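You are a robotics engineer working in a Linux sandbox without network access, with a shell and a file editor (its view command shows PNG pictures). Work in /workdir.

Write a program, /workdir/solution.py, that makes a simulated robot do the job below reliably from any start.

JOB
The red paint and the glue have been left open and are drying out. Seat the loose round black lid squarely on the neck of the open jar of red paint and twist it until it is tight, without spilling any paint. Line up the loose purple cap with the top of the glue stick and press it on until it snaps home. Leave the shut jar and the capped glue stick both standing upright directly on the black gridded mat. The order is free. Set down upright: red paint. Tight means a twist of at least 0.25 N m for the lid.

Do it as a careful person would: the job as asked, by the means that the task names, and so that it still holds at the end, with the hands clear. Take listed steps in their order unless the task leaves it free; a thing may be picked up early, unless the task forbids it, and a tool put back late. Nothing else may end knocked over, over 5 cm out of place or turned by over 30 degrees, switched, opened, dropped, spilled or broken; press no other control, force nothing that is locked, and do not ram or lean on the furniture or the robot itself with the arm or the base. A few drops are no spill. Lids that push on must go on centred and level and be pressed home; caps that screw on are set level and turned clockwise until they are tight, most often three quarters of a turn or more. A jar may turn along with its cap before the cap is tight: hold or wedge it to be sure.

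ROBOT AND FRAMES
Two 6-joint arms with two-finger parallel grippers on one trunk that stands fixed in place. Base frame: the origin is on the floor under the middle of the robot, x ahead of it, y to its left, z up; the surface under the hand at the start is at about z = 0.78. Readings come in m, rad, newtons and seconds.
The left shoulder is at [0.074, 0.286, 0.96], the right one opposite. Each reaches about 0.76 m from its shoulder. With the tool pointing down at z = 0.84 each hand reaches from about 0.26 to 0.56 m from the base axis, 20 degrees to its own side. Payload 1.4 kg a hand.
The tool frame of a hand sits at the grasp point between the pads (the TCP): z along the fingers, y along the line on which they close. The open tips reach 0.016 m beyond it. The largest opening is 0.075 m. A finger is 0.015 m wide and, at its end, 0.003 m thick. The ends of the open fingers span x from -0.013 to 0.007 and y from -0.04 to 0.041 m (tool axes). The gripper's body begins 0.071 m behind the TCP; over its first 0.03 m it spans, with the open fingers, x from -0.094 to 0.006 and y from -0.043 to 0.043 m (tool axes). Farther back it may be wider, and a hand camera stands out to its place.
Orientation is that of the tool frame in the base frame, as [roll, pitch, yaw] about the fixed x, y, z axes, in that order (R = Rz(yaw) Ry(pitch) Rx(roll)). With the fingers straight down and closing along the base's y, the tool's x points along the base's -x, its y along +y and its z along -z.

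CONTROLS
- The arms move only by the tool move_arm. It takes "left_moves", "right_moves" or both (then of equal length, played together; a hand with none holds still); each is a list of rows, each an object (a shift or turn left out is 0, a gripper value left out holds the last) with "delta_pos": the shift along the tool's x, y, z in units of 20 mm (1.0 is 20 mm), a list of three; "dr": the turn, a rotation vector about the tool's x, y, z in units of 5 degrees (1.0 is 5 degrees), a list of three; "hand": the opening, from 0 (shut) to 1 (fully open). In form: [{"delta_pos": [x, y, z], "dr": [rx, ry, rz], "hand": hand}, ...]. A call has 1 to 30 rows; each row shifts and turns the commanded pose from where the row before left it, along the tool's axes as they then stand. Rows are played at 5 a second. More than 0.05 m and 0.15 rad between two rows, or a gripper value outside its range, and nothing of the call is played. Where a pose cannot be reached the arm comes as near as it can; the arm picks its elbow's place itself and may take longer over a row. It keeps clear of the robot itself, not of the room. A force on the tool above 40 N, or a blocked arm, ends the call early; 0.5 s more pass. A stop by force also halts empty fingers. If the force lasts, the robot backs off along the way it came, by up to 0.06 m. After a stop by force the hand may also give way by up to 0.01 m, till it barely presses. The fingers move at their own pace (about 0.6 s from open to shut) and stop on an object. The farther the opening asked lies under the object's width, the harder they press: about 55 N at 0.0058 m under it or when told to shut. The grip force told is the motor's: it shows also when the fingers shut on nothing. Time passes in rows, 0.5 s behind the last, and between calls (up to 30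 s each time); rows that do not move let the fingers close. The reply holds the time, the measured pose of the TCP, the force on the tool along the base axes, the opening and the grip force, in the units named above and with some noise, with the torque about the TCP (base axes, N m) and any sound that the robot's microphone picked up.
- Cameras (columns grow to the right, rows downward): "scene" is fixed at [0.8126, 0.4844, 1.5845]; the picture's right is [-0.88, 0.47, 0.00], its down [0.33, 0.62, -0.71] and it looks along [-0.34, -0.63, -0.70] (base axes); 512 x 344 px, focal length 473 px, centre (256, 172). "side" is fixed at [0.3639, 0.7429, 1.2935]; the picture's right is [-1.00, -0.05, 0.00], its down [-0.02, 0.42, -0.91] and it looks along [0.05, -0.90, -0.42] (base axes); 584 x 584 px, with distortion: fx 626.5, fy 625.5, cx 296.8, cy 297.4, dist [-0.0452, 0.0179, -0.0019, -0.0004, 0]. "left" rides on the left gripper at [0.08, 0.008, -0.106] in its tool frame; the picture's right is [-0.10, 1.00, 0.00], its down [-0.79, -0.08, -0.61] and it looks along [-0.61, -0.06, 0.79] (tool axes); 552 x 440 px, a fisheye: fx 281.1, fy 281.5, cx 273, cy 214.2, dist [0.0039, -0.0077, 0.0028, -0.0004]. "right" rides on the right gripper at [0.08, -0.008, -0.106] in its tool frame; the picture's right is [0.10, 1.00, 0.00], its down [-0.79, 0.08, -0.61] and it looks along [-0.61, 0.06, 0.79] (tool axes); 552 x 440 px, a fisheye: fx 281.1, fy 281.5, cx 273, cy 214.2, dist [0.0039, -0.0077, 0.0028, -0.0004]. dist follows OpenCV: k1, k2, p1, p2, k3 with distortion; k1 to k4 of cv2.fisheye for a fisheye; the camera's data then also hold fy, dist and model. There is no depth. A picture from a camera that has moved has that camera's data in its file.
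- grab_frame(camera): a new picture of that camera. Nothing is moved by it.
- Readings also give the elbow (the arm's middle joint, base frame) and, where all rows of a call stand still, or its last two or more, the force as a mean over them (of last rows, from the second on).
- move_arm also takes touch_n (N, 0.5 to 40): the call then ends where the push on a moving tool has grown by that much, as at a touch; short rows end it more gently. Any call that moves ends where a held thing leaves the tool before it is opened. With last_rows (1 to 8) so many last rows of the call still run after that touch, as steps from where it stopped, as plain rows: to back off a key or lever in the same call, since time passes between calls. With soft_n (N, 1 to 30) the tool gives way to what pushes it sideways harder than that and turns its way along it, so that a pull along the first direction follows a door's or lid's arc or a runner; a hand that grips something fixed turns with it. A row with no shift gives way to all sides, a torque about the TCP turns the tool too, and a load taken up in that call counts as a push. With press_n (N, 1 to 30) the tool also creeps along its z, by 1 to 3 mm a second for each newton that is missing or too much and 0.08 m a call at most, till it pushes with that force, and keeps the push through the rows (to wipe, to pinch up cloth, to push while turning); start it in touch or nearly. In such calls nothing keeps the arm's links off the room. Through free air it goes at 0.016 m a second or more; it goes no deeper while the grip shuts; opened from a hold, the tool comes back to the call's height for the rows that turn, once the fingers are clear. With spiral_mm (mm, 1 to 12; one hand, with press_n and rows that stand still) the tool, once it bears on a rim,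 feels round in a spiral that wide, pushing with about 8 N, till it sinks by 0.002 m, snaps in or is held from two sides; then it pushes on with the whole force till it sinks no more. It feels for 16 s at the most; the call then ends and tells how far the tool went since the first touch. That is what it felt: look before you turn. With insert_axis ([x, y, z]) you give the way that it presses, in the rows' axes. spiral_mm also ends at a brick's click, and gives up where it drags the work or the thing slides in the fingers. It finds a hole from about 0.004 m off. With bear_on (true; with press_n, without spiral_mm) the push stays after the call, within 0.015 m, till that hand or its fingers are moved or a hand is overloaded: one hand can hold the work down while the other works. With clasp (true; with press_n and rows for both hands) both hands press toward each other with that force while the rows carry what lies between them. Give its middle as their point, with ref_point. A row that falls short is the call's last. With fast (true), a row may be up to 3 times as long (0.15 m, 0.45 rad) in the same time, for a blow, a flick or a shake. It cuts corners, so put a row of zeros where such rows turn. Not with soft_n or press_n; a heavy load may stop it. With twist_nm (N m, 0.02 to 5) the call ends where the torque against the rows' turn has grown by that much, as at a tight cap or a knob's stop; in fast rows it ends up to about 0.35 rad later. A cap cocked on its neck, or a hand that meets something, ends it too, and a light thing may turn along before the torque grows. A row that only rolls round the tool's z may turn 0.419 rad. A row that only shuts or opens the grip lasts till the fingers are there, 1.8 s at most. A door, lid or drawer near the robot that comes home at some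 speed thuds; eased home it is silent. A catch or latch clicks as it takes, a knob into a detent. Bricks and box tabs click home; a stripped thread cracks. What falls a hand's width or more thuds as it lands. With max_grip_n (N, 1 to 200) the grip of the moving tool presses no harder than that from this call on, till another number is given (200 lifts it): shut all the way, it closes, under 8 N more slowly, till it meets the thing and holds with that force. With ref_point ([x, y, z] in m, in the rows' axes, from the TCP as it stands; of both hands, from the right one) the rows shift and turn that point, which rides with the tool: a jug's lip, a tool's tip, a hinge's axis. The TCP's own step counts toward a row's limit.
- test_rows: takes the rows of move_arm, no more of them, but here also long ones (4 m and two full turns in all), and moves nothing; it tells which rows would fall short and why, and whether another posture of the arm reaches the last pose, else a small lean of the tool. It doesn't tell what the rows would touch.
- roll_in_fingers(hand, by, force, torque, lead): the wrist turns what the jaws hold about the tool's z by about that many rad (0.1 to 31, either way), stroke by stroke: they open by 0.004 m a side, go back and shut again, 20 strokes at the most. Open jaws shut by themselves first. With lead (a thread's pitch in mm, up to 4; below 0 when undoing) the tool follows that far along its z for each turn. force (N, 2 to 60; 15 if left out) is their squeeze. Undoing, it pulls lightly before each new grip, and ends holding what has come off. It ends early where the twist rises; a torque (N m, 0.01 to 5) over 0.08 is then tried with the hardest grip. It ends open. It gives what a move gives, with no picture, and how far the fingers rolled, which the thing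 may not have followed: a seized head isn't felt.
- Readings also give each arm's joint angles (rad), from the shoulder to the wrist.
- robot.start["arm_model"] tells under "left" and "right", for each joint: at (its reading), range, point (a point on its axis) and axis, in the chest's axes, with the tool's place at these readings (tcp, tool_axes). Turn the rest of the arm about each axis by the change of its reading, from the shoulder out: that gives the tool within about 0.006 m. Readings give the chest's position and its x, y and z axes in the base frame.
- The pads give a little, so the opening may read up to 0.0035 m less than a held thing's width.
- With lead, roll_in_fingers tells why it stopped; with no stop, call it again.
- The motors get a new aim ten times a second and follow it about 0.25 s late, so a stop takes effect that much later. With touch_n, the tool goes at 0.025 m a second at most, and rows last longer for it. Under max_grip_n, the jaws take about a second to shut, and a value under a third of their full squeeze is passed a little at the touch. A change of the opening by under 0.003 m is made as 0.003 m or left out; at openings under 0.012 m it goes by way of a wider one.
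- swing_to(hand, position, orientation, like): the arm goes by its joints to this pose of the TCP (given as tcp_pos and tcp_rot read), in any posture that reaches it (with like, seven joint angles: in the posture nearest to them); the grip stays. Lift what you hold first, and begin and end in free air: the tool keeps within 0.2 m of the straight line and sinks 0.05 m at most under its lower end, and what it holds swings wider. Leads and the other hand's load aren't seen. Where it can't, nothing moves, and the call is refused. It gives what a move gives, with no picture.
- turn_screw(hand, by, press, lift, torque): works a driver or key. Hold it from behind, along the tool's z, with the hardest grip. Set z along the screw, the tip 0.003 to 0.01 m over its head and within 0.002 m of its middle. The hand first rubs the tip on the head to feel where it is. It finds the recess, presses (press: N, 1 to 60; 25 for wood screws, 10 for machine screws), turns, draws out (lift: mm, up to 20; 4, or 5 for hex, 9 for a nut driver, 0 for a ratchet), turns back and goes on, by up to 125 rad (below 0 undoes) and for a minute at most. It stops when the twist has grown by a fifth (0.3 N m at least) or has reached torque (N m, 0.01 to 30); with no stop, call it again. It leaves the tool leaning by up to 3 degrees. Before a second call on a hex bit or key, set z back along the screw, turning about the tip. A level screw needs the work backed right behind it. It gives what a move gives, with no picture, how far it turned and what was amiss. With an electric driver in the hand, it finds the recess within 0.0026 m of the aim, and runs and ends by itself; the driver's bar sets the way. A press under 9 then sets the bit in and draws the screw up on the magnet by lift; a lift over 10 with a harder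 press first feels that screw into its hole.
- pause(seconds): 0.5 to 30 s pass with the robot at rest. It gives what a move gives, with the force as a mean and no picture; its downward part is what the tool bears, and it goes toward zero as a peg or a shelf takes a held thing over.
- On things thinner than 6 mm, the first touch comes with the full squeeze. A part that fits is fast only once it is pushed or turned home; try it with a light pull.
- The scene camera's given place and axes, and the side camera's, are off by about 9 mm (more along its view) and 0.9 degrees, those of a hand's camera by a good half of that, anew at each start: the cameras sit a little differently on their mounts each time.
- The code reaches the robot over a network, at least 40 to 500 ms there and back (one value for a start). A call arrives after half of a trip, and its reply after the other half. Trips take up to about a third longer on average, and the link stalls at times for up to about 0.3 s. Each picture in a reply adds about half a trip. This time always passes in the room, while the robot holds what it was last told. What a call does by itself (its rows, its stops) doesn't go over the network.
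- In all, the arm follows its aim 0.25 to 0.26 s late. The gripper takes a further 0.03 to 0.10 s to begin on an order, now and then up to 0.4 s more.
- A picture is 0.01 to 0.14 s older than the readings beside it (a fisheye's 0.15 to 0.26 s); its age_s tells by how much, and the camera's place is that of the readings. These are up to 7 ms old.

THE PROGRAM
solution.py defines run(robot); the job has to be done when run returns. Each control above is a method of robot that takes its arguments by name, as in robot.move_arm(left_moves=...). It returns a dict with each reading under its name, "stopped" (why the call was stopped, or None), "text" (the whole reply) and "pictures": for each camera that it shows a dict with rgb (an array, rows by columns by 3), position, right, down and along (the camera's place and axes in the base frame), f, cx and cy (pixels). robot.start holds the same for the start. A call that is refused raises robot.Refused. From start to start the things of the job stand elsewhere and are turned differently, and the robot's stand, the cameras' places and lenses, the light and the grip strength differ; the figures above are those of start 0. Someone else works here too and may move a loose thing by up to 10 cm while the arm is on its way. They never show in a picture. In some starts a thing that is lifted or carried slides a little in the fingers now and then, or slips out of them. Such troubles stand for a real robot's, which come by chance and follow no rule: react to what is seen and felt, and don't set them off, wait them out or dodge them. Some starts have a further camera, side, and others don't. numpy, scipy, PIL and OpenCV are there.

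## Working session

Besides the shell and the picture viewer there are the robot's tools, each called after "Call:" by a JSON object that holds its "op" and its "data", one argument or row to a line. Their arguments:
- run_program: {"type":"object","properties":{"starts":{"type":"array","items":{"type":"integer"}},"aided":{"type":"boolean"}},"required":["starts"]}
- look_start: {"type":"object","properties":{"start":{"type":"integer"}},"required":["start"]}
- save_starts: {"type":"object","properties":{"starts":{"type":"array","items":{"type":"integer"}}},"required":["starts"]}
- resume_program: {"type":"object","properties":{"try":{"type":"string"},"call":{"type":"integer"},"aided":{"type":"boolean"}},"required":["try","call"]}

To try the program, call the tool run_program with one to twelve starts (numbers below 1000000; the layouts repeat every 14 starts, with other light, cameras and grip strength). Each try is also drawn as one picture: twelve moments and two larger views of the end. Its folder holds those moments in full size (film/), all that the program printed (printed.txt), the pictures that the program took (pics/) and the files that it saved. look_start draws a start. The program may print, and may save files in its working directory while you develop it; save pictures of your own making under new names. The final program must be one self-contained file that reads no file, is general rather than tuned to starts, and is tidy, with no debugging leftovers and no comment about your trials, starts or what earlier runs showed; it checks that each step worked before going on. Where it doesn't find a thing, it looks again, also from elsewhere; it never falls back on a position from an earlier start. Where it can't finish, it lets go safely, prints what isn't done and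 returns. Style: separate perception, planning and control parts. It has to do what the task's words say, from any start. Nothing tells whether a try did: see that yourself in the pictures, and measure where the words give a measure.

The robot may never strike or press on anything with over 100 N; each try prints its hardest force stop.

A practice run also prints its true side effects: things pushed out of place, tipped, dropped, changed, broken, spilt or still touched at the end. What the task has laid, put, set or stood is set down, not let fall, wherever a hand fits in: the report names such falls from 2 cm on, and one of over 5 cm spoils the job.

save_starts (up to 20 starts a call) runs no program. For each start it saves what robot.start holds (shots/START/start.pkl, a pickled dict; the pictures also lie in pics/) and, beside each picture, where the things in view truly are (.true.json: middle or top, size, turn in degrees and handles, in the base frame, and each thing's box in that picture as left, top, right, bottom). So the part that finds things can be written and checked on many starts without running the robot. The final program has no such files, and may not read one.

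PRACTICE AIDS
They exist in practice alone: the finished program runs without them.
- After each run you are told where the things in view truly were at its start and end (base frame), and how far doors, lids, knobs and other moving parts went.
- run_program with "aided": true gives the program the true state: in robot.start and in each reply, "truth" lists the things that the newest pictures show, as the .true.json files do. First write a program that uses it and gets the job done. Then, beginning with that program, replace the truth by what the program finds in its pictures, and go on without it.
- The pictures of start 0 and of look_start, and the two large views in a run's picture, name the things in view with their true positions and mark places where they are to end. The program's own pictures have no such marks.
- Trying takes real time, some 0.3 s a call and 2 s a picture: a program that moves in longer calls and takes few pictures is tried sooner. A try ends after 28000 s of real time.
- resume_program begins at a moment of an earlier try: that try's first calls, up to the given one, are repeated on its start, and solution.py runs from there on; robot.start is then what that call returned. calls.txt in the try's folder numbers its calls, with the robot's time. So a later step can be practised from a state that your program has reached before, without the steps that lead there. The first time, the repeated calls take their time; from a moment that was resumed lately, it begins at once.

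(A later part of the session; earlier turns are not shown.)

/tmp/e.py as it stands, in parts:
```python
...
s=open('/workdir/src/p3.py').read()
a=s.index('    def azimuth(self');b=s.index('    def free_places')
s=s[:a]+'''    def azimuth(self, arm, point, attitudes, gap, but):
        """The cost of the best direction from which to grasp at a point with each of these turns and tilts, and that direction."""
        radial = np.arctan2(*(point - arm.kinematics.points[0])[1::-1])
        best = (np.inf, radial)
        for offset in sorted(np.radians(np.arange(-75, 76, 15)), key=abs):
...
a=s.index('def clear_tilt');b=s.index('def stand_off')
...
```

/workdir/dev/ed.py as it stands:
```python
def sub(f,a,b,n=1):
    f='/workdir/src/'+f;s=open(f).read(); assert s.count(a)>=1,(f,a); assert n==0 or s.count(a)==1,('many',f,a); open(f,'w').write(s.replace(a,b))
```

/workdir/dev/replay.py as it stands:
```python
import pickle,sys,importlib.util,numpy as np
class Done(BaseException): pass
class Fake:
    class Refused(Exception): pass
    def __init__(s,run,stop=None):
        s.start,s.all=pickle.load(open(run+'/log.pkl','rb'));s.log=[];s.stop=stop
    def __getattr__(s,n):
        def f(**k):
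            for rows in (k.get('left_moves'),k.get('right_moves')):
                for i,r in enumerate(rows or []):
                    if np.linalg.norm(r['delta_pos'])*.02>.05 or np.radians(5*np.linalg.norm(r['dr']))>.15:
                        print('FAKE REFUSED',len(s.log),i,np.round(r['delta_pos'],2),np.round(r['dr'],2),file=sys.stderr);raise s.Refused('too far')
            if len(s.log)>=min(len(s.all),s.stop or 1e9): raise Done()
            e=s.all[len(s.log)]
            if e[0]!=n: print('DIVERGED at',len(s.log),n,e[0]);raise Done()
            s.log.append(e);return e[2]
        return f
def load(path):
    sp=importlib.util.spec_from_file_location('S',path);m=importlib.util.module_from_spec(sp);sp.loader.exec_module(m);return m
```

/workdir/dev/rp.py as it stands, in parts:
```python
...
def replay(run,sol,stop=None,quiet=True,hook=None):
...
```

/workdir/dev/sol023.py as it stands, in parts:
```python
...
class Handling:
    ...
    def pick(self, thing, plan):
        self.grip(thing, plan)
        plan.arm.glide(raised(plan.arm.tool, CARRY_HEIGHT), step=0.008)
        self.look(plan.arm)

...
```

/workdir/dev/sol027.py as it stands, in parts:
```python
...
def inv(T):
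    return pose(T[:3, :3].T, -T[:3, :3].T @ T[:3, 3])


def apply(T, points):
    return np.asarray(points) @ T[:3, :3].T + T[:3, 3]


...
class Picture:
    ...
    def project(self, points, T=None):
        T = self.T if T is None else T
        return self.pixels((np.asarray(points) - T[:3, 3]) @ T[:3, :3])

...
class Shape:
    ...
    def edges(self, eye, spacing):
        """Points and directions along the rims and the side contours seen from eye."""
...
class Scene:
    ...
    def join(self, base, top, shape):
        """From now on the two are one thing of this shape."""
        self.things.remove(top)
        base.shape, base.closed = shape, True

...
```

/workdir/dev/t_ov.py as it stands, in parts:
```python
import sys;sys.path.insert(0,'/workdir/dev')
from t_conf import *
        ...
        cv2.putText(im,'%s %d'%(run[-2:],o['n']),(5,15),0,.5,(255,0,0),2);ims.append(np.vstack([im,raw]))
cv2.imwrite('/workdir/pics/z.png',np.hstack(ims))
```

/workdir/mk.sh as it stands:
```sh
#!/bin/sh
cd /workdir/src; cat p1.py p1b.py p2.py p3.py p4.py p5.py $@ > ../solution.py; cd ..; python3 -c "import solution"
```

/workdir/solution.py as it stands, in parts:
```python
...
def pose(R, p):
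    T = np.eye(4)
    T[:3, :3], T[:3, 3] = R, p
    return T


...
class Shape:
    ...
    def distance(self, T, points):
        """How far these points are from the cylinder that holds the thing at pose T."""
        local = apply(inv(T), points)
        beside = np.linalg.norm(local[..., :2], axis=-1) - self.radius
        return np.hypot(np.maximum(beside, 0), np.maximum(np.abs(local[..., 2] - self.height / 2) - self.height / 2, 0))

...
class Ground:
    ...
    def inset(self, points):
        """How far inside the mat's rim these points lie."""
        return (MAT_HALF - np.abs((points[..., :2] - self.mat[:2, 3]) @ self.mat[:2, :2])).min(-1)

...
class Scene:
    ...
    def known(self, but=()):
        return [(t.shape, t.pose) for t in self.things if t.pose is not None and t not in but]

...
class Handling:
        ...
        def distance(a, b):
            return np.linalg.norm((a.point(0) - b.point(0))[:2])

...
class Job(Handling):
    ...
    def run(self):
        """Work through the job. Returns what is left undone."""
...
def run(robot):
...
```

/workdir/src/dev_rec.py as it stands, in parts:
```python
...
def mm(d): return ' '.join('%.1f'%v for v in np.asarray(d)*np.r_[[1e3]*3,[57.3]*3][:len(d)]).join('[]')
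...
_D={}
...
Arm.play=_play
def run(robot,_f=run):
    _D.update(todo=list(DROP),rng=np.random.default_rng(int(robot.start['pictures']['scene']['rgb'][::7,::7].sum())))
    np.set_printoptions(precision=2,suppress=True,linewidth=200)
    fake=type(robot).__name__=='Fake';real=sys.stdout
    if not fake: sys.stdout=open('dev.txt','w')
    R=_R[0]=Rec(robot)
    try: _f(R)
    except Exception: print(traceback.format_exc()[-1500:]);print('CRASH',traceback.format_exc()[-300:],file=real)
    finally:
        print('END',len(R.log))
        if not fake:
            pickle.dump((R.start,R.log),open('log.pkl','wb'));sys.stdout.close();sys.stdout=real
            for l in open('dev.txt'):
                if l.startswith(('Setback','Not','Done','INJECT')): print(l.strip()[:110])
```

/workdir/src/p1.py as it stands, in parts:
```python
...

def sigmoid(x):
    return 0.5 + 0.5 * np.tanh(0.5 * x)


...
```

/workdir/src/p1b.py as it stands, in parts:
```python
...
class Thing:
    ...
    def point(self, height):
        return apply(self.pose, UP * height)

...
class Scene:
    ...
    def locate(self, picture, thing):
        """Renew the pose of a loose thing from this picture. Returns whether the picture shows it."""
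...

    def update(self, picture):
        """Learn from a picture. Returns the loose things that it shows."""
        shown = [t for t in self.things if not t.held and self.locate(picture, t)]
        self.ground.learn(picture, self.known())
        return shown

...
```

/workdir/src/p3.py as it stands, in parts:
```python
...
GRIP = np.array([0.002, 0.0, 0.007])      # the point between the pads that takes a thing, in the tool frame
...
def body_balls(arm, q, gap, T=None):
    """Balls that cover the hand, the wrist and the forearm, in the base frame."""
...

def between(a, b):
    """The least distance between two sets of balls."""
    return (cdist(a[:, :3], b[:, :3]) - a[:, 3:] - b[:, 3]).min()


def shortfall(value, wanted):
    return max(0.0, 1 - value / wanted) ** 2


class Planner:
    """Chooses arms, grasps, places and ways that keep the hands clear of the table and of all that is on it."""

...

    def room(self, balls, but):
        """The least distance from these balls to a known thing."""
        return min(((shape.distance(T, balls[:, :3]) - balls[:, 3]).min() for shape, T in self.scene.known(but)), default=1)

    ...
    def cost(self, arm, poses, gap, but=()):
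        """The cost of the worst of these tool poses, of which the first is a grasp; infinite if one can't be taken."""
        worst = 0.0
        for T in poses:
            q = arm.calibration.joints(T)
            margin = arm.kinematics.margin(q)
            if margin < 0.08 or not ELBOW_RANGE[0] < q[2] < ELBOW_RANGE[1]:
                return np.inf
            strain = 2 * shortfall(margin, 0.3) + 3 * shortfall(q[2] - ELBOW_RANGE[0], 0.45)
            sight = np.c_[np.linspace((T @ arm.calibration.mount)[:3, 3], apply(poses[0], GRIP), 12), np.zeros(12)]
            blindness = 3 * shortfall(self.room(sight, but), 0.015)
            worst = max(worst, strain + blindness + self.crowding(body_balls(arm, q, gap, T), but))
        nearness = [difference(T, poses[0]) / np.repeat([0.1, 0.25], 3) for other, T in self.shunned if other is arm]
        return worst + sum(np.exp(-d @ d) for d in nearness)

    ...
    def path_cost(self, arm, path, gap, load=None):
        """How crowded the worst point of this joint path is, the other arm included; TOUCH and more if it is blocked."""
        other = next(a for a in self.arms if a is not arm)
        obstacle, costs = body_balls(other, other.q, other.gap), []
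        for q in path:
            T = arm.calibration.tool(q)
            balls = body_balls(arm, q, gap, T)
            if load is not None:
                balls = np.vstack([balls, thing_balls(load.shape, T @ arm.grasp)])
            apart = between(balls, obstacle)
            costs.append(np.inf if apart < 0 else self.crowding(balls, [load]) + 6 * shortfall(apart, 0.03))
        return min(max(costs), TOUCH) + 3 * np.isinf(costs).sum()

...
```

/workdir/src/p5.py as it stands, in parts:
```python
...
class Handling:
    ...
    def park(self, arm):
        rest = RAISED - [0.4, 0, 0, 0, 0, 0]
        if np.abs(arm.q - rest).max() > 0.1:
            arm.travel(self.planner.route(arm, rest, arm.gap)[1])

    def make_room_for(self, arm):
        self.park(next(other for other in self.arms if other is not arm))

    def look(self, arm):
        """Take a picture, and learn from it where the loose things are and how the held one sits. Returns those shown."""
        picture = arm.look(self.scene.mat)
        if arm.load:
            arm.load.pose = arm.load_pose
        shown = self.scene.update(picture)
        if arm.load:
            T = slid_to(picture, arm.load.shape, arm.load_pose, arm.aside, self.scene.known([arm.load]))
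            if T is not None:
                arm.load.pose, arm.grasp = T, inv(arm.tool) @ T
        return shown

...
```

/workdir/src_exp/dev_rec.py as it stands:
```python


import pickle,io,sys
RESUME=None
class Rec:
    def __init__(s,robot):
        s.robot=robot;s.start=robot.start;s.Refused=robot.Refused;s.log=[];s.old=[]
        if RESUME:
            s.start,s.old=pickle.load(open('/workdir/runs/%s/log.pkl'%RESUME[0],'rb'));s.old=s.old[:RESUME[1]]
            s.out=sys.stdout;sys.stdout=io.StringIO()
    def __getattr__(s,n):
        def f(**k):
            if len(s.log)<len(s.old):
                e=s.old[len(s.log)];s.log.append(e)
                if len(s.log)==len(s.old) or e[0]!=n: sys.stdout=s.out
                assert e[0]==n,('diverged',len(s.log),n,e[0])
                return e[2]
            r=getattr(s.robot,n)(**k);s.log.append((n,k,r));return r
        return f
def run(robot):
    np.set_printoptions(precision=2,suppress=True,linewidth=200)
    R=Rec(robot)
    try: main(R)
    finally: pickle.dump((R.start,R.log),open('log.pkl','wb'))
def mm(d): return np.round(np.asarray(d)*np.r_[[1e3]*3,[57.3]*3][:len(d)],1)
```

```bash
cd /workdir; grep -n "e\[[^]]*[1-9][0-9]\.[0-9]" runs/027_start41/dev.txt | cut -c1-260; for s in 42 33; do echo == $s; grep -B3 -A3 "^  lower" runs/027_start$s/dev.txt | grep -v "^--" | python3 -c "
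import sys
for l in sys.stdin:
    l=l.rstrip()
    if l.startswith('  look'):
        p=l.split(' | ');l=' | '.join(p[:1]+[x for x in p[1:] if '*' in x or x.startswith(('jar','stick'))])
    if l.startswith('>'): continue
    print(l[:170])"; done
```

```text
125:  look 178 l lock 0.8/0.1 | jar* 122>130/131 e[-0.8 0.4 -0.8] t1/1 | stick +39/56/82/100 +47/68/83/100 +39/54/82/100 e[10.4 -41.7 -6.3]
== 42
  look 34 r lock 0.8/0.0 | jar +88/52/74/100 e[-0.4 -0.9 -0.3] | stick +82/83/85/88 e[0.2 0.6 -0.2] | cap* 40>40/40 e[0.4 1.3 -0.2]
  look 36 r lock 0.5/0.2 | jar +106/61/74/100 e[-0.4 -0.9 -0.3] | stick +86/81/85/74 e[0.3 0.4 -0.2] | cap* 35>36/36 e[0.5 0.8 -0.5]
  settle 3 [0.8 0.7 0.8] -> [-0.1 0.2 1.3 0.1 0.1 -0.0]
  lower 40 cap tilt 8 edge 78.7 aim [0.0 0.0 0.0] got [0.1 -0.3 -7.0]
  bear 41 8 z 71.2 [3.3 1.5 7.7] gap 22.1
  bear 42 13 z 70.4 [ 0.9  0.5 12. ] gap 22.1
  bear 43 0 z 71.6 [0.5 0.2 1.8] gap 22.1
  = 43 push_cap False 0.0s
  look 45 r lock 0.5/0.1 | jar +99/56/75/100 e[-0.4 -0.9 -0.3] | stick +82/85/86/66 e[0.3 0.5 -0.1] | cap* 23>23/24 e[0.6 0.5 0.0]
  settle 1 [1.4 0.4 1.2] -> [0.2 -0.0 0.6 -0.1 -0.0 -0.0]
  lower 47 cap tilt 8 edge 71.5 aim [0.8 -0.0 0.0] got [0.8 0.2 0.2]
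  bear 48 8 z 70.9 [2.  1.5 8.9] gap 22.1
  bear 49 13 z 70.3 [ 1.1  1.  12.5] gap 22.1
  bear 50 0 z 71.5 [-1.   0.1  0.5] gap 22.1
  = 50 push_cap False 0.0s
  look 52 r lock 0.2/0.1 | jar +128/71/75/100 e[-0.4 -0.9 -0.3] | stick +85/79/87/72 e[0.2 0.5 -0.1] | cap* 32>30/33 e[0.2 0.6 -0.1] t0/1
  settle 7 [-0.7 0.3 -0.7] -> [0.5 0.5 -0.8 0.1 -0.3 -0.1]
  lower 60 cap tilt 8 edge 71.5 aim [1.2 -0.2 0.0] got [1.1 -0.4 0.6]
  bear 61 8 z 71.3 [0.1 0.8 6.8] gap 22.1
  bear 62 13 z 70.6 [ 1.7  1.4 14.3] gap 22.1
  bear 63 0 z 71.6 [1.2 0.5 2. ] gap 22.1
  = 63 push_cap False 0.0s
  look 65 r lock 0.1/0.1 | jar +122/69/75/100 e[-0.4 -0.9 -0.3] | stick +79/82/87/66 e[-0.1 0.2 -0.1] | cap* 23>22/22 e[-0.4 0.1 -0.0] t0/1
  settle 4 [0.1 0.5 2.2] -> [-0.3 -0.0 2.2 -0.4 -0.4 -0.1]
  lower 70 cap tilt 8 edge 71.5 aim [0.0 0.4 0.0] got [0.8 0.5 0.1]
   !! 71 move_arm None ['heard: snap']
  bear 71 8 z 62.7 [ 1.1 -0.2  3.3] gap 22.1
  bear 72 11 z 61.8 [ 1.7  1.7 11.1] gap 22.1
  look 109 l lock 0.9/0.1 | jar +139/77/85/84 e[-0.1 1.1 -0.1] | stick +71/85/80/95 e[0.3 0.1 -0.1] | lid* 82>85/84 e[0.6 1.1 -0.6]
  look 111 l lock 0.4/0.1 | jar +139/77/89/69 e[0.0 1.2 -0.1] | stick +58/74/81/87 e[0.3 0.1 -0.1] | lid* 75>78/77 e[0.8 1.2 -0.2]
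  settle 7 [0.2 -0.7 -2.7] -> [-0.4 -0.1 -0.3 0.0 0.5 -0.0]
  lower 119 lid tilt 21 edge 58.1 aim [0.0 0.0 0.0] got [5.7 0.2 -1.2]
  look 121 l lock 0.4/0.1 | jar +141/79/88/67 e[0.2 1.5 -0.2] | stick +65/81/81/89 e[0.3 0.1 -0.1] | lid* 79>81/81 e[1.4 0.9 0.1]
  settle 7 [0.7 0.9 0.0] -> [0.8 -0.8 1.4 -0.3 0.3 0.0]
  lower 129 lid tilt 21 edge 58.1 aim [0.0 0.0 0.0] got [4.4 -0.1 -0.9]
  look 131 l lock 0.4/0.1 | jar +129/77/89/61 e[0.2 1.4 -0.1] | stick +58/78/80/81 e[0.3 0.1 -0.1] | lid* 86>85/85 e[0.8 0.6 -0.2]
  settle 7 [1.5 -0.9 2.4] -> [0.0 -0.7 -1.7 -0.5 0.3 -0.1]
  lower 139 lid tilt 21 edge 58.1 aim [-1.2 0.0 0.0] got [3.9 -0.2 -0.5]
  look 141 l lock 0.6/0.1 | jar +141/79/88/68 e[0.0 0.9 -0.1] | stick +63/80/80/87 e[0.3 0.1 -0.1] | lid* 73>75/75 e[0.9 1.0 -0.3]
  settle 7 [1.0 0.2 -0.6] -> [0.7 -0.8 1.2 -0.2 0.4 -0.0]
  lower 149 lid tilt 21 edge 58.1 aim [1.4 0.0 0.0] got [-0.0 -0.0 -6.6]
  bear 150 8 z 49.5 [0.2 0.  6.7] gap 44.3
  bear 151 0 z 51.4 [ 3.1 -3.6  1.2] gap 44.3
== 33
  look 35 r lock 0.5/0.2 | jar +83/62/82/100 e[0.6 1.2 -0.0] | stick +96/90/90/84 e[-0.2 0.7 -0.1] | cap* 49>51/51 e[-0.9 0.9 0.4]
  look 37 r lock 0.6/0.1 | jar +84/60/80/100 e[0.6 1.2 -0.0] | stick +102/87/90/76 e[-0.2 0.9 -0.1] | cap* 47>49/47 e[-1.2 0.5 -0.0] t0/1
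  settle 7 [-0.9 0.5 -0.6] -> [-0.3 -0.4 -0.7 -0.5 0.2 0.0]
  lower 45 cap tilt 8 edge 78.7 aim [0.0 0.0 0.0] got [1.1 0.4 -6.1]
  bear 46 8 z 71.9 [-1.1 -0.1  8.3] gap 21.9
  bear 47 13 z 70.7 [-0.6 -0.3 13.3] gap 21.9
  bear 48 0 z 72.7 [-1.6 -0.9  0.7] gap 21.9
  = 48 push_cap False 0.0s
  look 50 r lock 0.3/0.1 | jar +83/58/81/100 e[0.6 1.2 -0.0] | stick +85/86/92/64 e[-0.2 0.8 -0.1] | cap* 33>32/32 e[-1.4 0.7 0.2]
  settle 3 [-0.4 1.0 0.0] -> [0.1 -0.1 -0.2 -0.2 -0.4 0.2]
  lower 54 cap tilt 8 edge 71.5 aim [-0.6 -0.0 0.0] got [0.3 0.4 0.8]
  bear 55 8 z 71.4 [-0.4 -1.9  7.9] gap 21.9
  bear 56 13 z 70.5 [-1.4 -0.9 12.1] gap 21.9
  bear 57 0 z 72.3 [-0.3  0.4  1.6] gap 21.9
  = 57 push_cap False 0.0s
  look 59 r lock 0.5/0.1 | jar +82/58/80/100 e[0.6 1.2 -0.0] | stick +85/88/91/60 e[-0.1 0.6 -0.1] | cap* 32>31/31 e[-1.2 0.7 0.3]
  settle 3 [0.5 -0.4 1.9] -> [-0.1 -0.1 1.9 0.3 -0.3 -0.1]
  lower 63 cap tilt 8 edge 71.5 aim [-0.6 0.0 0.0] got [0.4 0.1 0.4]
  bear 64 8 z 71.2 [-1.8 -0.7  7.3] gap 21.9
  bear 65 13 z 70.0 [-0.8  0.4 12.5] gap 21.9
  bear 66 0 z 71.9 [1.7 0.1 2.6] gap 21.9
  = 66 push_cap False 0.0s
  look 68 r lock 0.3/0.1 | jar +86/61/81/100 e[0.6 1.2 -0.0] | stick +89/90/89/59 e[0.5 0.6 -0.2] t0/1 | cap* 31>30/31 e[-1.1 1.0 1.0] t1/1
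  settle 6 [0.6 0.3 2.1] -> [0.0 -0.1 1.6 0.2 -0.3 -0.0]
  lower 75 cap tilt 8 edge 71.5 aim [-0.6 -0.0 0.0] got [-0.2 -0.2 -1.1]
  bear 76 8 z 63.8 [ 0.2 -0.4  3.3] gap 21.9
   !! 77 move_arm None ['heard: snap']
  bear 77 13 z 60.9 [-1.9 -0.2 10.5] gap 21.9
  look 111 l lock 0.5/0.1 | jar +141/76/74/75 e[0.1 0.6 -0.1] | lid* 88>56/60 e[0.0 0.4 0.4]
  look 113 l lock 0.3/0.0 | jar +147/77/74/66 e[0.2 0.8 -0.1] | lid* 81>71/80 e[0.3 0.5 -0.0]
  settle 1 [0.6 -0.5 -1.8] -> [-0.0 -0.0 -1.5 0.1 0.3 0.4]
  lower 115 lid tilt 20 edge 58.1 aim [0.0 0.0 0.0] got [-0.3 0.1 -6.6]
  bear 116 8 z 50.2 [ 3.2 -2.7  8.7] gap 43.7
  bear 117 0 z 51.2 [ 1.7 -1.6  1.2] gap 43.7
```

```bash
cd /workdir; grep -n "stick" runs/027_start41/dev.txt | sed -n 9,60p | python3 -c "
import sys
for l in sys.stdin:
    l=l.rstrip()
    if '  look' in l:
        p=l.split(' | ');l=' | '.join(p[:1]+[x for x in p[1:] if x.startswith('stick')])
    print(l[:150])"
```

```text
13:> 22 find glue stick cap
16:  look 24 r lock 1.3/0.3 | stick +132/85/81/100 e[0.3 0.4 -0.3]
17:  look 26 r lock 0.7/0.1 | stick +202/86/86/100 e[0.5 0.7 -0.2]
21:  look 32 r lock 0.3/0.1 | stick +172/86/82/100 e[0.3 0.5 -0.2]
23:  look 35 r lock 0.6/0.1 | stick +94/90/86/89 e[0.1 0.2 -0.2]
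24:  look 37 r lock 0.2/0.1 | stick +96/88/89/72 e[0.1 0.4 -0.1]
34:  look 49 r lock 0.4/0.1 | stick +109/94/92/100 e[-0.2 0.1 -0.2]
35:> 49 find glue stick
36:> 49 move glue stick <8>
38:> 49 reach right glue stick 0.048 0.397 0.454 0.045
39:  look 51 r lock 1.4/0.1 | stick +123/81/93/100 e[-0.1 0.5 -0.1]
40:  look 53 r lock 0.4/0.1 | stick +162/83/92/100 e[-0.2 0.4 -0.1]
42:> 54 take right glue stick
44:  look 58 r lock 0.6/0.1 | stick* 89>91/89 e[-0.7 0.3 0.3] t1/1
48:  look 60 r lock 1.0/0.2 | stick* 95>80/59 e[0.4 0.2 0.3]
50:  look 65 r lock 0.6/0.1 | stick +110/71/97/100 e[1.0 0.1 -0.2]
60:  look 76 l lock 0.4/0.1 | stick -15/52/75/25
62:  look 78 l lock 1.2/0.1 | stick +40/78/78/63 e[1.0 0.1 -0.2]
63:  look 80 l lock 0.6/0.1 | stick +27/71/85/45 e[1.0 0.1 -0.2]
99:  look 131 r lock 0.7/0.1 | stick +69/84/90/100 e[1.0 0.1 -0.2]
107:  look 141 l lock 1.5/0.2 | stick? -0/0/1/66
108:  look 143 l nolock | stick?
111:  look 163 r lock 0.9/0.2 | stick?
116:  look 167 l lock 0.9/0.1 | stick +48/64/79/100 +46/61/78/100 +36/54/79/100 e[0.7 -1.5 -0.1]
117:  look 169 l lock 1.2/0.3 | stick +57/70/87/100 +59/72/87/100 +58/71/87/100 e[-0.6 0.7 -0.0]
121:  look 176 l lock 0.2/0.1 | stick +50/63/86/100 +49/61/86/100 +45/57/86/100 e[-0.6 0.7 -0.0]
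125:  look 178 l lock 0.8/0.1 | stick +39/56/82/100 +47/68/83/100 +39/54/82/100 e[10.4 -41.7 -6.3]
127:  look 183 l lock 0.6/0.1 | stick +34/51/82/100 +42/58/80/100 +41/57/82/100 e[0.4 1.4 -0.1]
129:  look 185 l lock 1.0/0.2 | stick +38/68/76/100 +39/63/76/100 +37/63/75/100 e[0.4 1.4 -0.1]
130:> 186 find glue stick
131:> 186 move glue stick <8>
133:> 186 reach right glue stick 0.048 0.081 0.454 0.045
134:  look 188 r lock 0.8/0.1 | stick +111/73/97/100 +117/75/98/100 +106/68/98/100 e[0.9 0.1 -0.2]
135:  look 190 r lock 0.2/0.1 | stick +134/69/90/100 +138/71/91/100 +129/66/90/100 e[0.8 0.1 -0.1]
137:> 190 take right glue stick
139:  look 194 r lock 0.1/0.2 | stick* 80>72/58 e[0.8 -0.7 -0.2] t1/1
143:  look 196 r lock 0.4/0.0 | stick* 80>85/59 e[1.0 -0.8 -0.1] t1/1
145:  look 201 r lock 0.4/0.1 | stick +103/66/96/100 e[1.3 -0.4 -0.1]
147:  look 204 l lock 0.6/0.1 | stick +39/63/75/100 e[1.3 -0.4 -0.1]
148:  look 207 r lock 0.6/0.1 | stick +81/77/96/100 e[1.3 -0.4 -0.1]
149:Done: jar and glue stick are shut and stand on the mat.
```

```bash
cd /workdir; cat dev/t_ov.py; cat > /tmp/t.py <<'E'
import sys;sys.path.insert(0,'/workdir/dev')
from rp import *
import numpy as np
S,J,r=replay('027_start41','/workdir/dev/sol027.py',141)
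arm=J.arms[0];p=arm.picture;t=J.scene.stick
im=(255*(p.rgb/255)**.6).astype(np.uint8)[...,::-1].copy()
im[p.clear<.5]=im[p.clear<.5]*0.6+np.array([60,0,0])
for u in p.project(S.apply(t.pose,t.shape.edges(S.apply(S.inv(t.pose),p.T[:3,3]),0.0015)[0])): cv2.circle(im,(int(u[0]),int(u[1])),0,(0,255,0),-1)
cv2.imwrite('/workdir/pics/z.png',cv2.resize(im,None,fx=1.5,fy=1.5))
E
python3 /tmp/t.py
```

```text
import sys;sys.path.insert(0,'/workdir/dev')
from t_conf import *
S=load('/workdir/solution.py');ims=[]
for a in sys.argv[2:]:
    run,ns=a.split(':');ns=list(map(int,ns.split(',')))
    for o in looks(S,run):
        if o['n'] not in ns: continue
        n,shape,T,*_=[t for t in o['things'] if t[0]==sys.argv[1]][0];p=o['picture']
        im=overlay(S,p,[(shape,T)],zoom=3,half=50,edges=False);raw=overlay(S,p,[],zoom=3,half=50,centre=p.project(T[:3,3]+[0,0,shape.height/2]))
        cv2.putText(im,'%s %d'%(run[-2:],o['n']),(5,15),0,.5,(255,0,0),2);ims.append(np.vstack([im,raw]))
cv2.imwrite('/workdir/pics/z.png',np.hstack(ims))
```

View /workdir/pics/z.png

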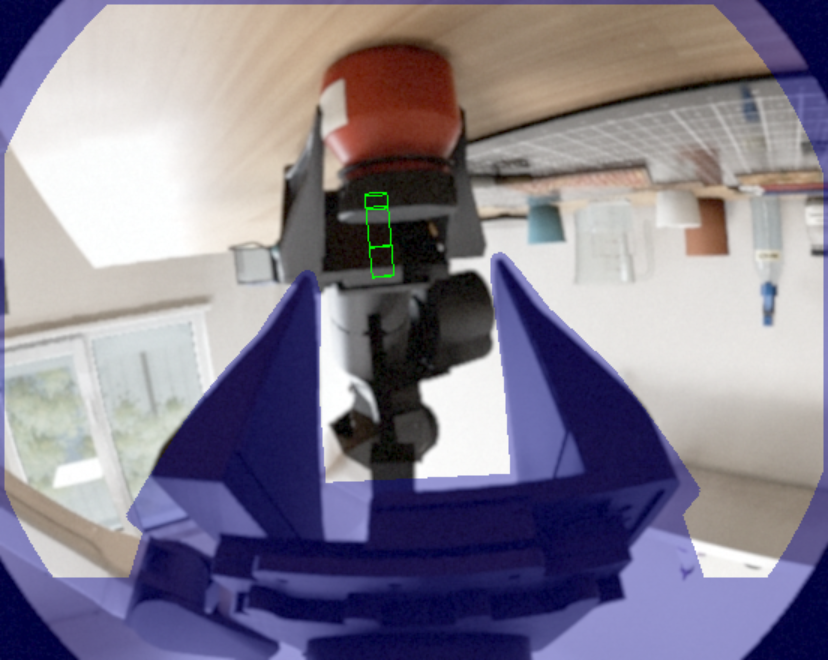

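```bash
cd /workdir; python3 - <<'E'
import sys;sys.path.insert(0,'dev')
from ed import sub
sub('p3.py','''def between(a, b):
    """The least distance between two sets of balls."""
    return (cdist(a[:, :3], b[:, :3]) - a[:, 3:] - b[:, 3]).min()


''','')
sub('p1.py','''def sigmoid(x):''','''def between(a, b):
    """The least distance between two sets of balls (x, y, z, radius)."""
    return (cdist(a[:, :3], b[:, :3]) - a[:, 3:] - b[:, 3]).min()


def sight_line(eye, point, count):
    """Balls of no size from the eye to the point."""
    return np.c_[np.linspace(eye, point, count), np.zeros(count)]


def sigmoid(x):''')
sub('p3.py','''sight = np.c_[np.linspace((T @ arm.calibration.mount)[:3, 3], apply(poses[0], GRIP), 12), np.zeros(12)]''','''sight = sight_line((T @ arm.calibration.mount)[:3, 3], apply(poses[0], GRIP), 12)''')
sub('p1b.py','''    def update(self, picture):
        """Learn from a picture. Returns the loose things that it shows."""
        shown = [t for t in self.things if not t.held and self.locate(picture, t)]
''','''    def update(self, picture, other_arm):
        """Learn from a picture, given balls that cover the other arm. Returns the loose things that it shows."""
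        def hidden(thing):
            return between(sight_line(picture.T[:3, 3], thing.point(thing.shape.height / 2), 60), other_arm) < 0.003

        shown = [t for t in self.things if not t.held and (t.lost or not hidden(t)) and self.locate(picture, t)]
''')
sub('p3.py','''    def room(self, balls, but):''','''    def other(self, arm):
        return next(other for other in self.arms if other is not arm)

    def other_balls(self, arm):
        other = self.other(arm)
        return body_balls(other, other.q, other.gap)

    def room(self, balls, but):''')
sub('p3.py','''        other = next(a for a in self.arms if a is not arm)
        obstacle, costs = body_balls(other, other.q, other.gap), []
''','''        obstacle, costs = self.other_balls(arm), []
''')
sub('p5.py','self.park(next(other for other in self.arms if other is not arm))','self.park(self.planner.other(arm))')
sub('p5.py','shown = self.scene.update(picture)','shown = self.scene.update(picture, self.planner.other_balls(arm))')
E
./mk.sh dev_rec.py; cat dev/replay.py | head -50
```

```text
import pickle,sys,importlib.util,numpy as np
class Done(BaseException): pass
class Fake:
    class Refused(Exception): pass
    def __init__(s,run,stop=None):
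        s.start,s.all=pickle.load(open(run+'/log.pkl','rb'));s.log=[];s.stop=stop
    def __getattr__(s,n):
        def f(**k):
            for rows in (k.get('left_moves'),k.get('right_moves')):
                for i,r in enumerate(rows or []):
                    if np.linalg.norm(r['delta_pos'])*.02>.05 or np.radians(5*np.linalg.norm(r['dr']))>.15:
                        print('FAKE REFUSED',len(s.log),i,np.round(r['delta_pos'],2),np.round(r['dr'],2),file=sys.stderr);raise s.Refused('too far')
            if len(s.log)>=min(len(s.all),s.stop or 1e9): raise Done()
            e=s.all[len(s.log)]
            if e[0]!=n: print('DIVERGED at',len(s.log),n,e[0]);raise Done()
            s.log.append(e);return e[2]
        return f
def load(path):
    sp=importlib.util.spec_from_file_location('S',path);m=importlib.util.module_from_spec(sp);sp.loader.exec_module(m);return m
```

```bash
cd /workdir; cat > dev/same.py <<'E'
"""same.py sol run... : replay and compare the log lines and the commands"""
import sys;sys.path.insert(0,'/workdir/dev')
from rp import *
from multiprocessing import Pool
def work(run):
    S=load(sys.argv[1]);r=Fake('/workdir/runs/'+run);out=io.StringIO();worst=[0,0]
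    g=Fake.__getattr__
    def ga(s,n):
        f=g(s,n)
        def h(**k):
            res=f(**k);old=s.log[-1][1]
            for key in k:
                if key.endswith('_moves'):
                    a,b=k[key],old.get(key,[])
                    d=9 if len(a)!=len(b) else max(np.abs(np.r_[x['delta_pos'],x['dr']]-np.r_[y['delta_pos'],y['dr']]).max() for x,y in zip(a,b))
                    if d>1e-3 and not worst[0]: worst[:]=len(s.log),d
            return res
        return h
    Fake.__getattr__=ga
    try:
        with contextlib.redirect_stdout(out): S.run(r)
    except Done: pass
    Fake.__getattr__=g
    return run,len(r.log),len(r.all),'first different command',worst,out.getvalue().strip().split('\n')[-2:][0][:70]
if __name__=='__main__':
    for x in Pool(2).imap(work,sys.argv[2:]): print(*x)
E
time OMP_NUM_THREADS=1 python3 dev/same.py solution.py 027_start41 027_start40 027_start39 027_start43
```

```text
027_start41 189 208 first different command [144, np.float64(0.004065497885211156)] Done: jar and glue stick are shut and stand on the mat.
027_start40 206 206 first different command [0, 0] Done: jar and glue stick are shut and stand on the mat.
027_start39 201 221 first different command [155, np.float64(0.002292431676903517)] Done: jar and glue stick are shut and stand on the mat.
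027_start43 227 227 first different command [0, 0] Done: jar and glue stick are shut and stand on the mat.
real	0m36.920s
user	1m7.452s
sys	0m1.488s
```

```bash
cd /workdir; cat > dev/jumps.py <<'E'
import sys,glob,pickle,numpy as np
for f in sorted(glob.glob('/workdir/runs/%s_*/log.pkl'%sys.argv[1])):
    st,log=pickle.load(open(f,'rb'));last={};tcp={h:np.array(st[h+'_tcp_pos']) for h in('left','right')};touched={}
    pos=lambda t:np.array(t.get('centre',t.get('top')))
    for i,r in enumerate([st]+[e[2] for e in log]):
        for h in tcp:
            if h+'_tcp_pos' in r:
                tcp[h]=np.array(r[h+'_tcp_pos'])
                for n,(p,_) in last.items():
                    if np.linalg.norm(tcp[h]-p)<.055: touched[n]=True
        for t in r.get('truth',[]):
            n=t['name']
            if 'centre' not in t: continue
            if n in last and np.linalg.norm(pos(t)-last[n][0])>.006 and not touched.get(n) and min(np.linalg.norm(pos(t)-p) for p in tcp.values())>.06 and 'knob' not in n:
                print(f.split('/')[-2],n,last[n][1],i,np.round(last[n][0],3),np.round(pos(t),3))
            last[n]=(pos(t),i);touched[n]=min(np.linalg.norm(pos(t)-p) for p in tcp.values())<.06
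E
python3 dev/jumps.py '02[0-7]' | cut -c1-150 | head -30
```

```text
020_start5 blank grey board 0 0 [0.565 0.38  0.781] [0.655 0.385 0.781]
020_start5 blank grey board 0 1 [0.655 0.385 0.781] [0.565 0.38  0.781]
020_start5 blank grey board 1 1 [0.565 0.38  0.781] [0.655 0.385 0.781]
020_start5 blank grey board 1 2 [0.655 0.385 0.781] [0.565 0.38  0.781]
020_start5 blank grey board 2 2 [0.565 0.38  0.781] [0.655 0.385 0.781]
020_start5 blank grey board 2 3 [0.655 0.385 0.781] [0.565 0.38  0.781]
020_start5 blank grey board 3 3 [0.565 0.38  0.781] [0.655 0.385 0.781]
020_start5 blank grey board 3 4 [0.655 0.385 0.781] [0.565 0.38  0.781]
020_start5 blank grey board 4 4 [0.565 0.38  0.781] [0.655 0.385 0.781]
020_start5 blank grey board 4 5 [0.655 0.385 0.781] [0.565 0.38  0.781]
020_start5 blank grey board 14 14 [0.565 0.38  0.781] [0.655 0.385 0.781]
020_start5 blank grey board 14 15 [0.655 0.385 0.781] [0.565 0.38  0.781]
020_start5 blank grey board 15 15 [0.565 0.38  0.781] [0.655 0.385 0.781]
020_start5 blank grey board 15 16 [0.655 0.385 0.781] [0.565 0.38  0.781]
020_start5 blank grey board 22 22 [0.565 0.38  0.781] [0.655 0.385 0.781]
020_start5 blank grey board 22 23 [0.655 0.385 0.781] [0.565 0.38  0.781]
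020_start5 blank grey board 23 23 [0.565 0.38  0.781] [0.655 0.385 0.781]
020_start5 blank grey board 23 24 [0.655 0.385 0.781] [0.565 0.38  0.781]
020_start5 blank grey board 34 34 [0.565 0.38  0.781] [0.655 0.385 0.781]
020_start5 blank grey board 34 35 [0.655 0.385 0.781] [0.565 0.38  0.781]
020_start5 blank grey board 35 35 [0.565 0.38  0.781] [0.655 0.385 0.781]
020_start5 blank grey board 35 36 [0.655 0.385 0.781] [0.565 0.38  0.781]
020_start5 blank grey board 36 36 [0.565 0.38  0.781] [0.655 0.385 0.781]
020_start5 blank grey board 36 37 [0.655 0.385 0.781] [0.565 0.38  0.781]
020_start5 blank grey board 37 37 [0.565 0.38  0.781] [0.655 0.385 0.781]
020_start5 blank grey board 37 38 [0.655 0.385 0.781] [0.565 0.38  0.781]
020_start5 blank grey board 38 38 [0.565 0.38  0.781] [0.655 0.385 0.781]
020_start5 blank grey board 38 39 [0.655 0.385 0.781] [0.565 0.38  0.781]
020_start5 blank grey board 39 39 [0.565 0.38  0.781] [0.655 0.385 0.781]
020_start5 blank grey board 39 40 [0.655 0.385 0.781] [0.565 0.38  0.781]Traceback (most recent call last):
  File "/workdir/dev/jumps.py", line 15, in <module>
    print(f.split('/')[-2],n,last[n][1],i,np.round(last[n][0],3),np.round(pos(t),3))
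    ~~~~~^^^^^^^^^^^^^^^^^^^^^^^^^^^^^^^^^^^^^^^^^^^^^^^^^^^^^^^^^^^^^^^^^^^^^^^^^^^
BrokenPipeError: [Errno 32] Broken pipe
```

```bash
cd /workdir; sed -i "s/if 'centre' not in t: continue/if 'centre' not in t or sum(u['name']==n for u in r['truth'])>1 or 'grey board' in n: continue/" dev/jumps.py; python3 dev/jumps.py '02[0-7]' > /tmp/j.txt; wc -l /tmp/j.txt; cut -c1-130 /tmp/j.txt | awk '{k=$1 $2 $3; if (c[k]++<1) print}' | head -30
```

```text
3 /tmp/j.txt
021_start16 glue stick 109 110 [ 0.425 -0.16   0.821] [ 0.417 -0.162  0.821]
024_start25 glue stick cap 32 33 [ 0.493 -0.138  0.792] [ 0.425 -0.077  0.791]
026_start30 glue stick cap 34 35 [ 0.373 -0.399  0.792] [ 0.397 -0.417  0.792]
```

```bash
cd /workdir; python3 - <<'E'
import sys;sys.path.insert(0,'dev')
from ed import sub
sub('dev_rec.py','DROP=[]\n','DROP=[]\nSHIFT=3\n')
sub('dev_rec.py','def run(robot,_f=run):','''def _shifter(name,pick):
    f=getattr(Job,name)
    def g(s,*a):
        rng=_D['rng']
        if name in _D['shift'] and not any(x.load for x in s.arms):
            _D['shift'].remove(name);c=pick(s.scene,*a);t=c[int(rng.integers(len(c)))]
            for _ in range(200):
                an=rng.uniform(0,6.28);d=rng.uniform(.03,.1)*np.array([np.cos(an),np.sin(an),0]);p=t.point(0)+d
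                if .31<p[0]<.49 and s.scene.ground.inset(p)<-.035 and all(sh.distance(T,p)>t.shape.radius+.015 for sh,T in s.scene.known([t])):
                    t.pose=pose(t.pose[:3,:3],p);print('INJECT shift',name,t.name,mm(d));break
        return f(s,*a)
    setattr(Job,name,g)
for _n,_p in dict(cap_glue=lambda s:[s.cap,s.stick],seat_lid=lambda s:[s.lid,s.jar],run_down=lambda s:[s.jar],tighten=lambda s:[s.jar],put_on_mat=lambda s,t:[t]).items(): _shifter(_n,_p)
def run(robot,_f=run):''')
sub('dev_rec.py','''    np.set_printoptions(''','''    _D['shift']=list(_D['rng'].permutation('cap_glue seat_lid run_down tighten put_on_mat'.split())[:SHIFT]) if SHIFT else []
    np.set_printoptions(''')
E
./mk.sh dev_rec.py; cp solution.py dev/sol028.py
```

```text
(no output)
```

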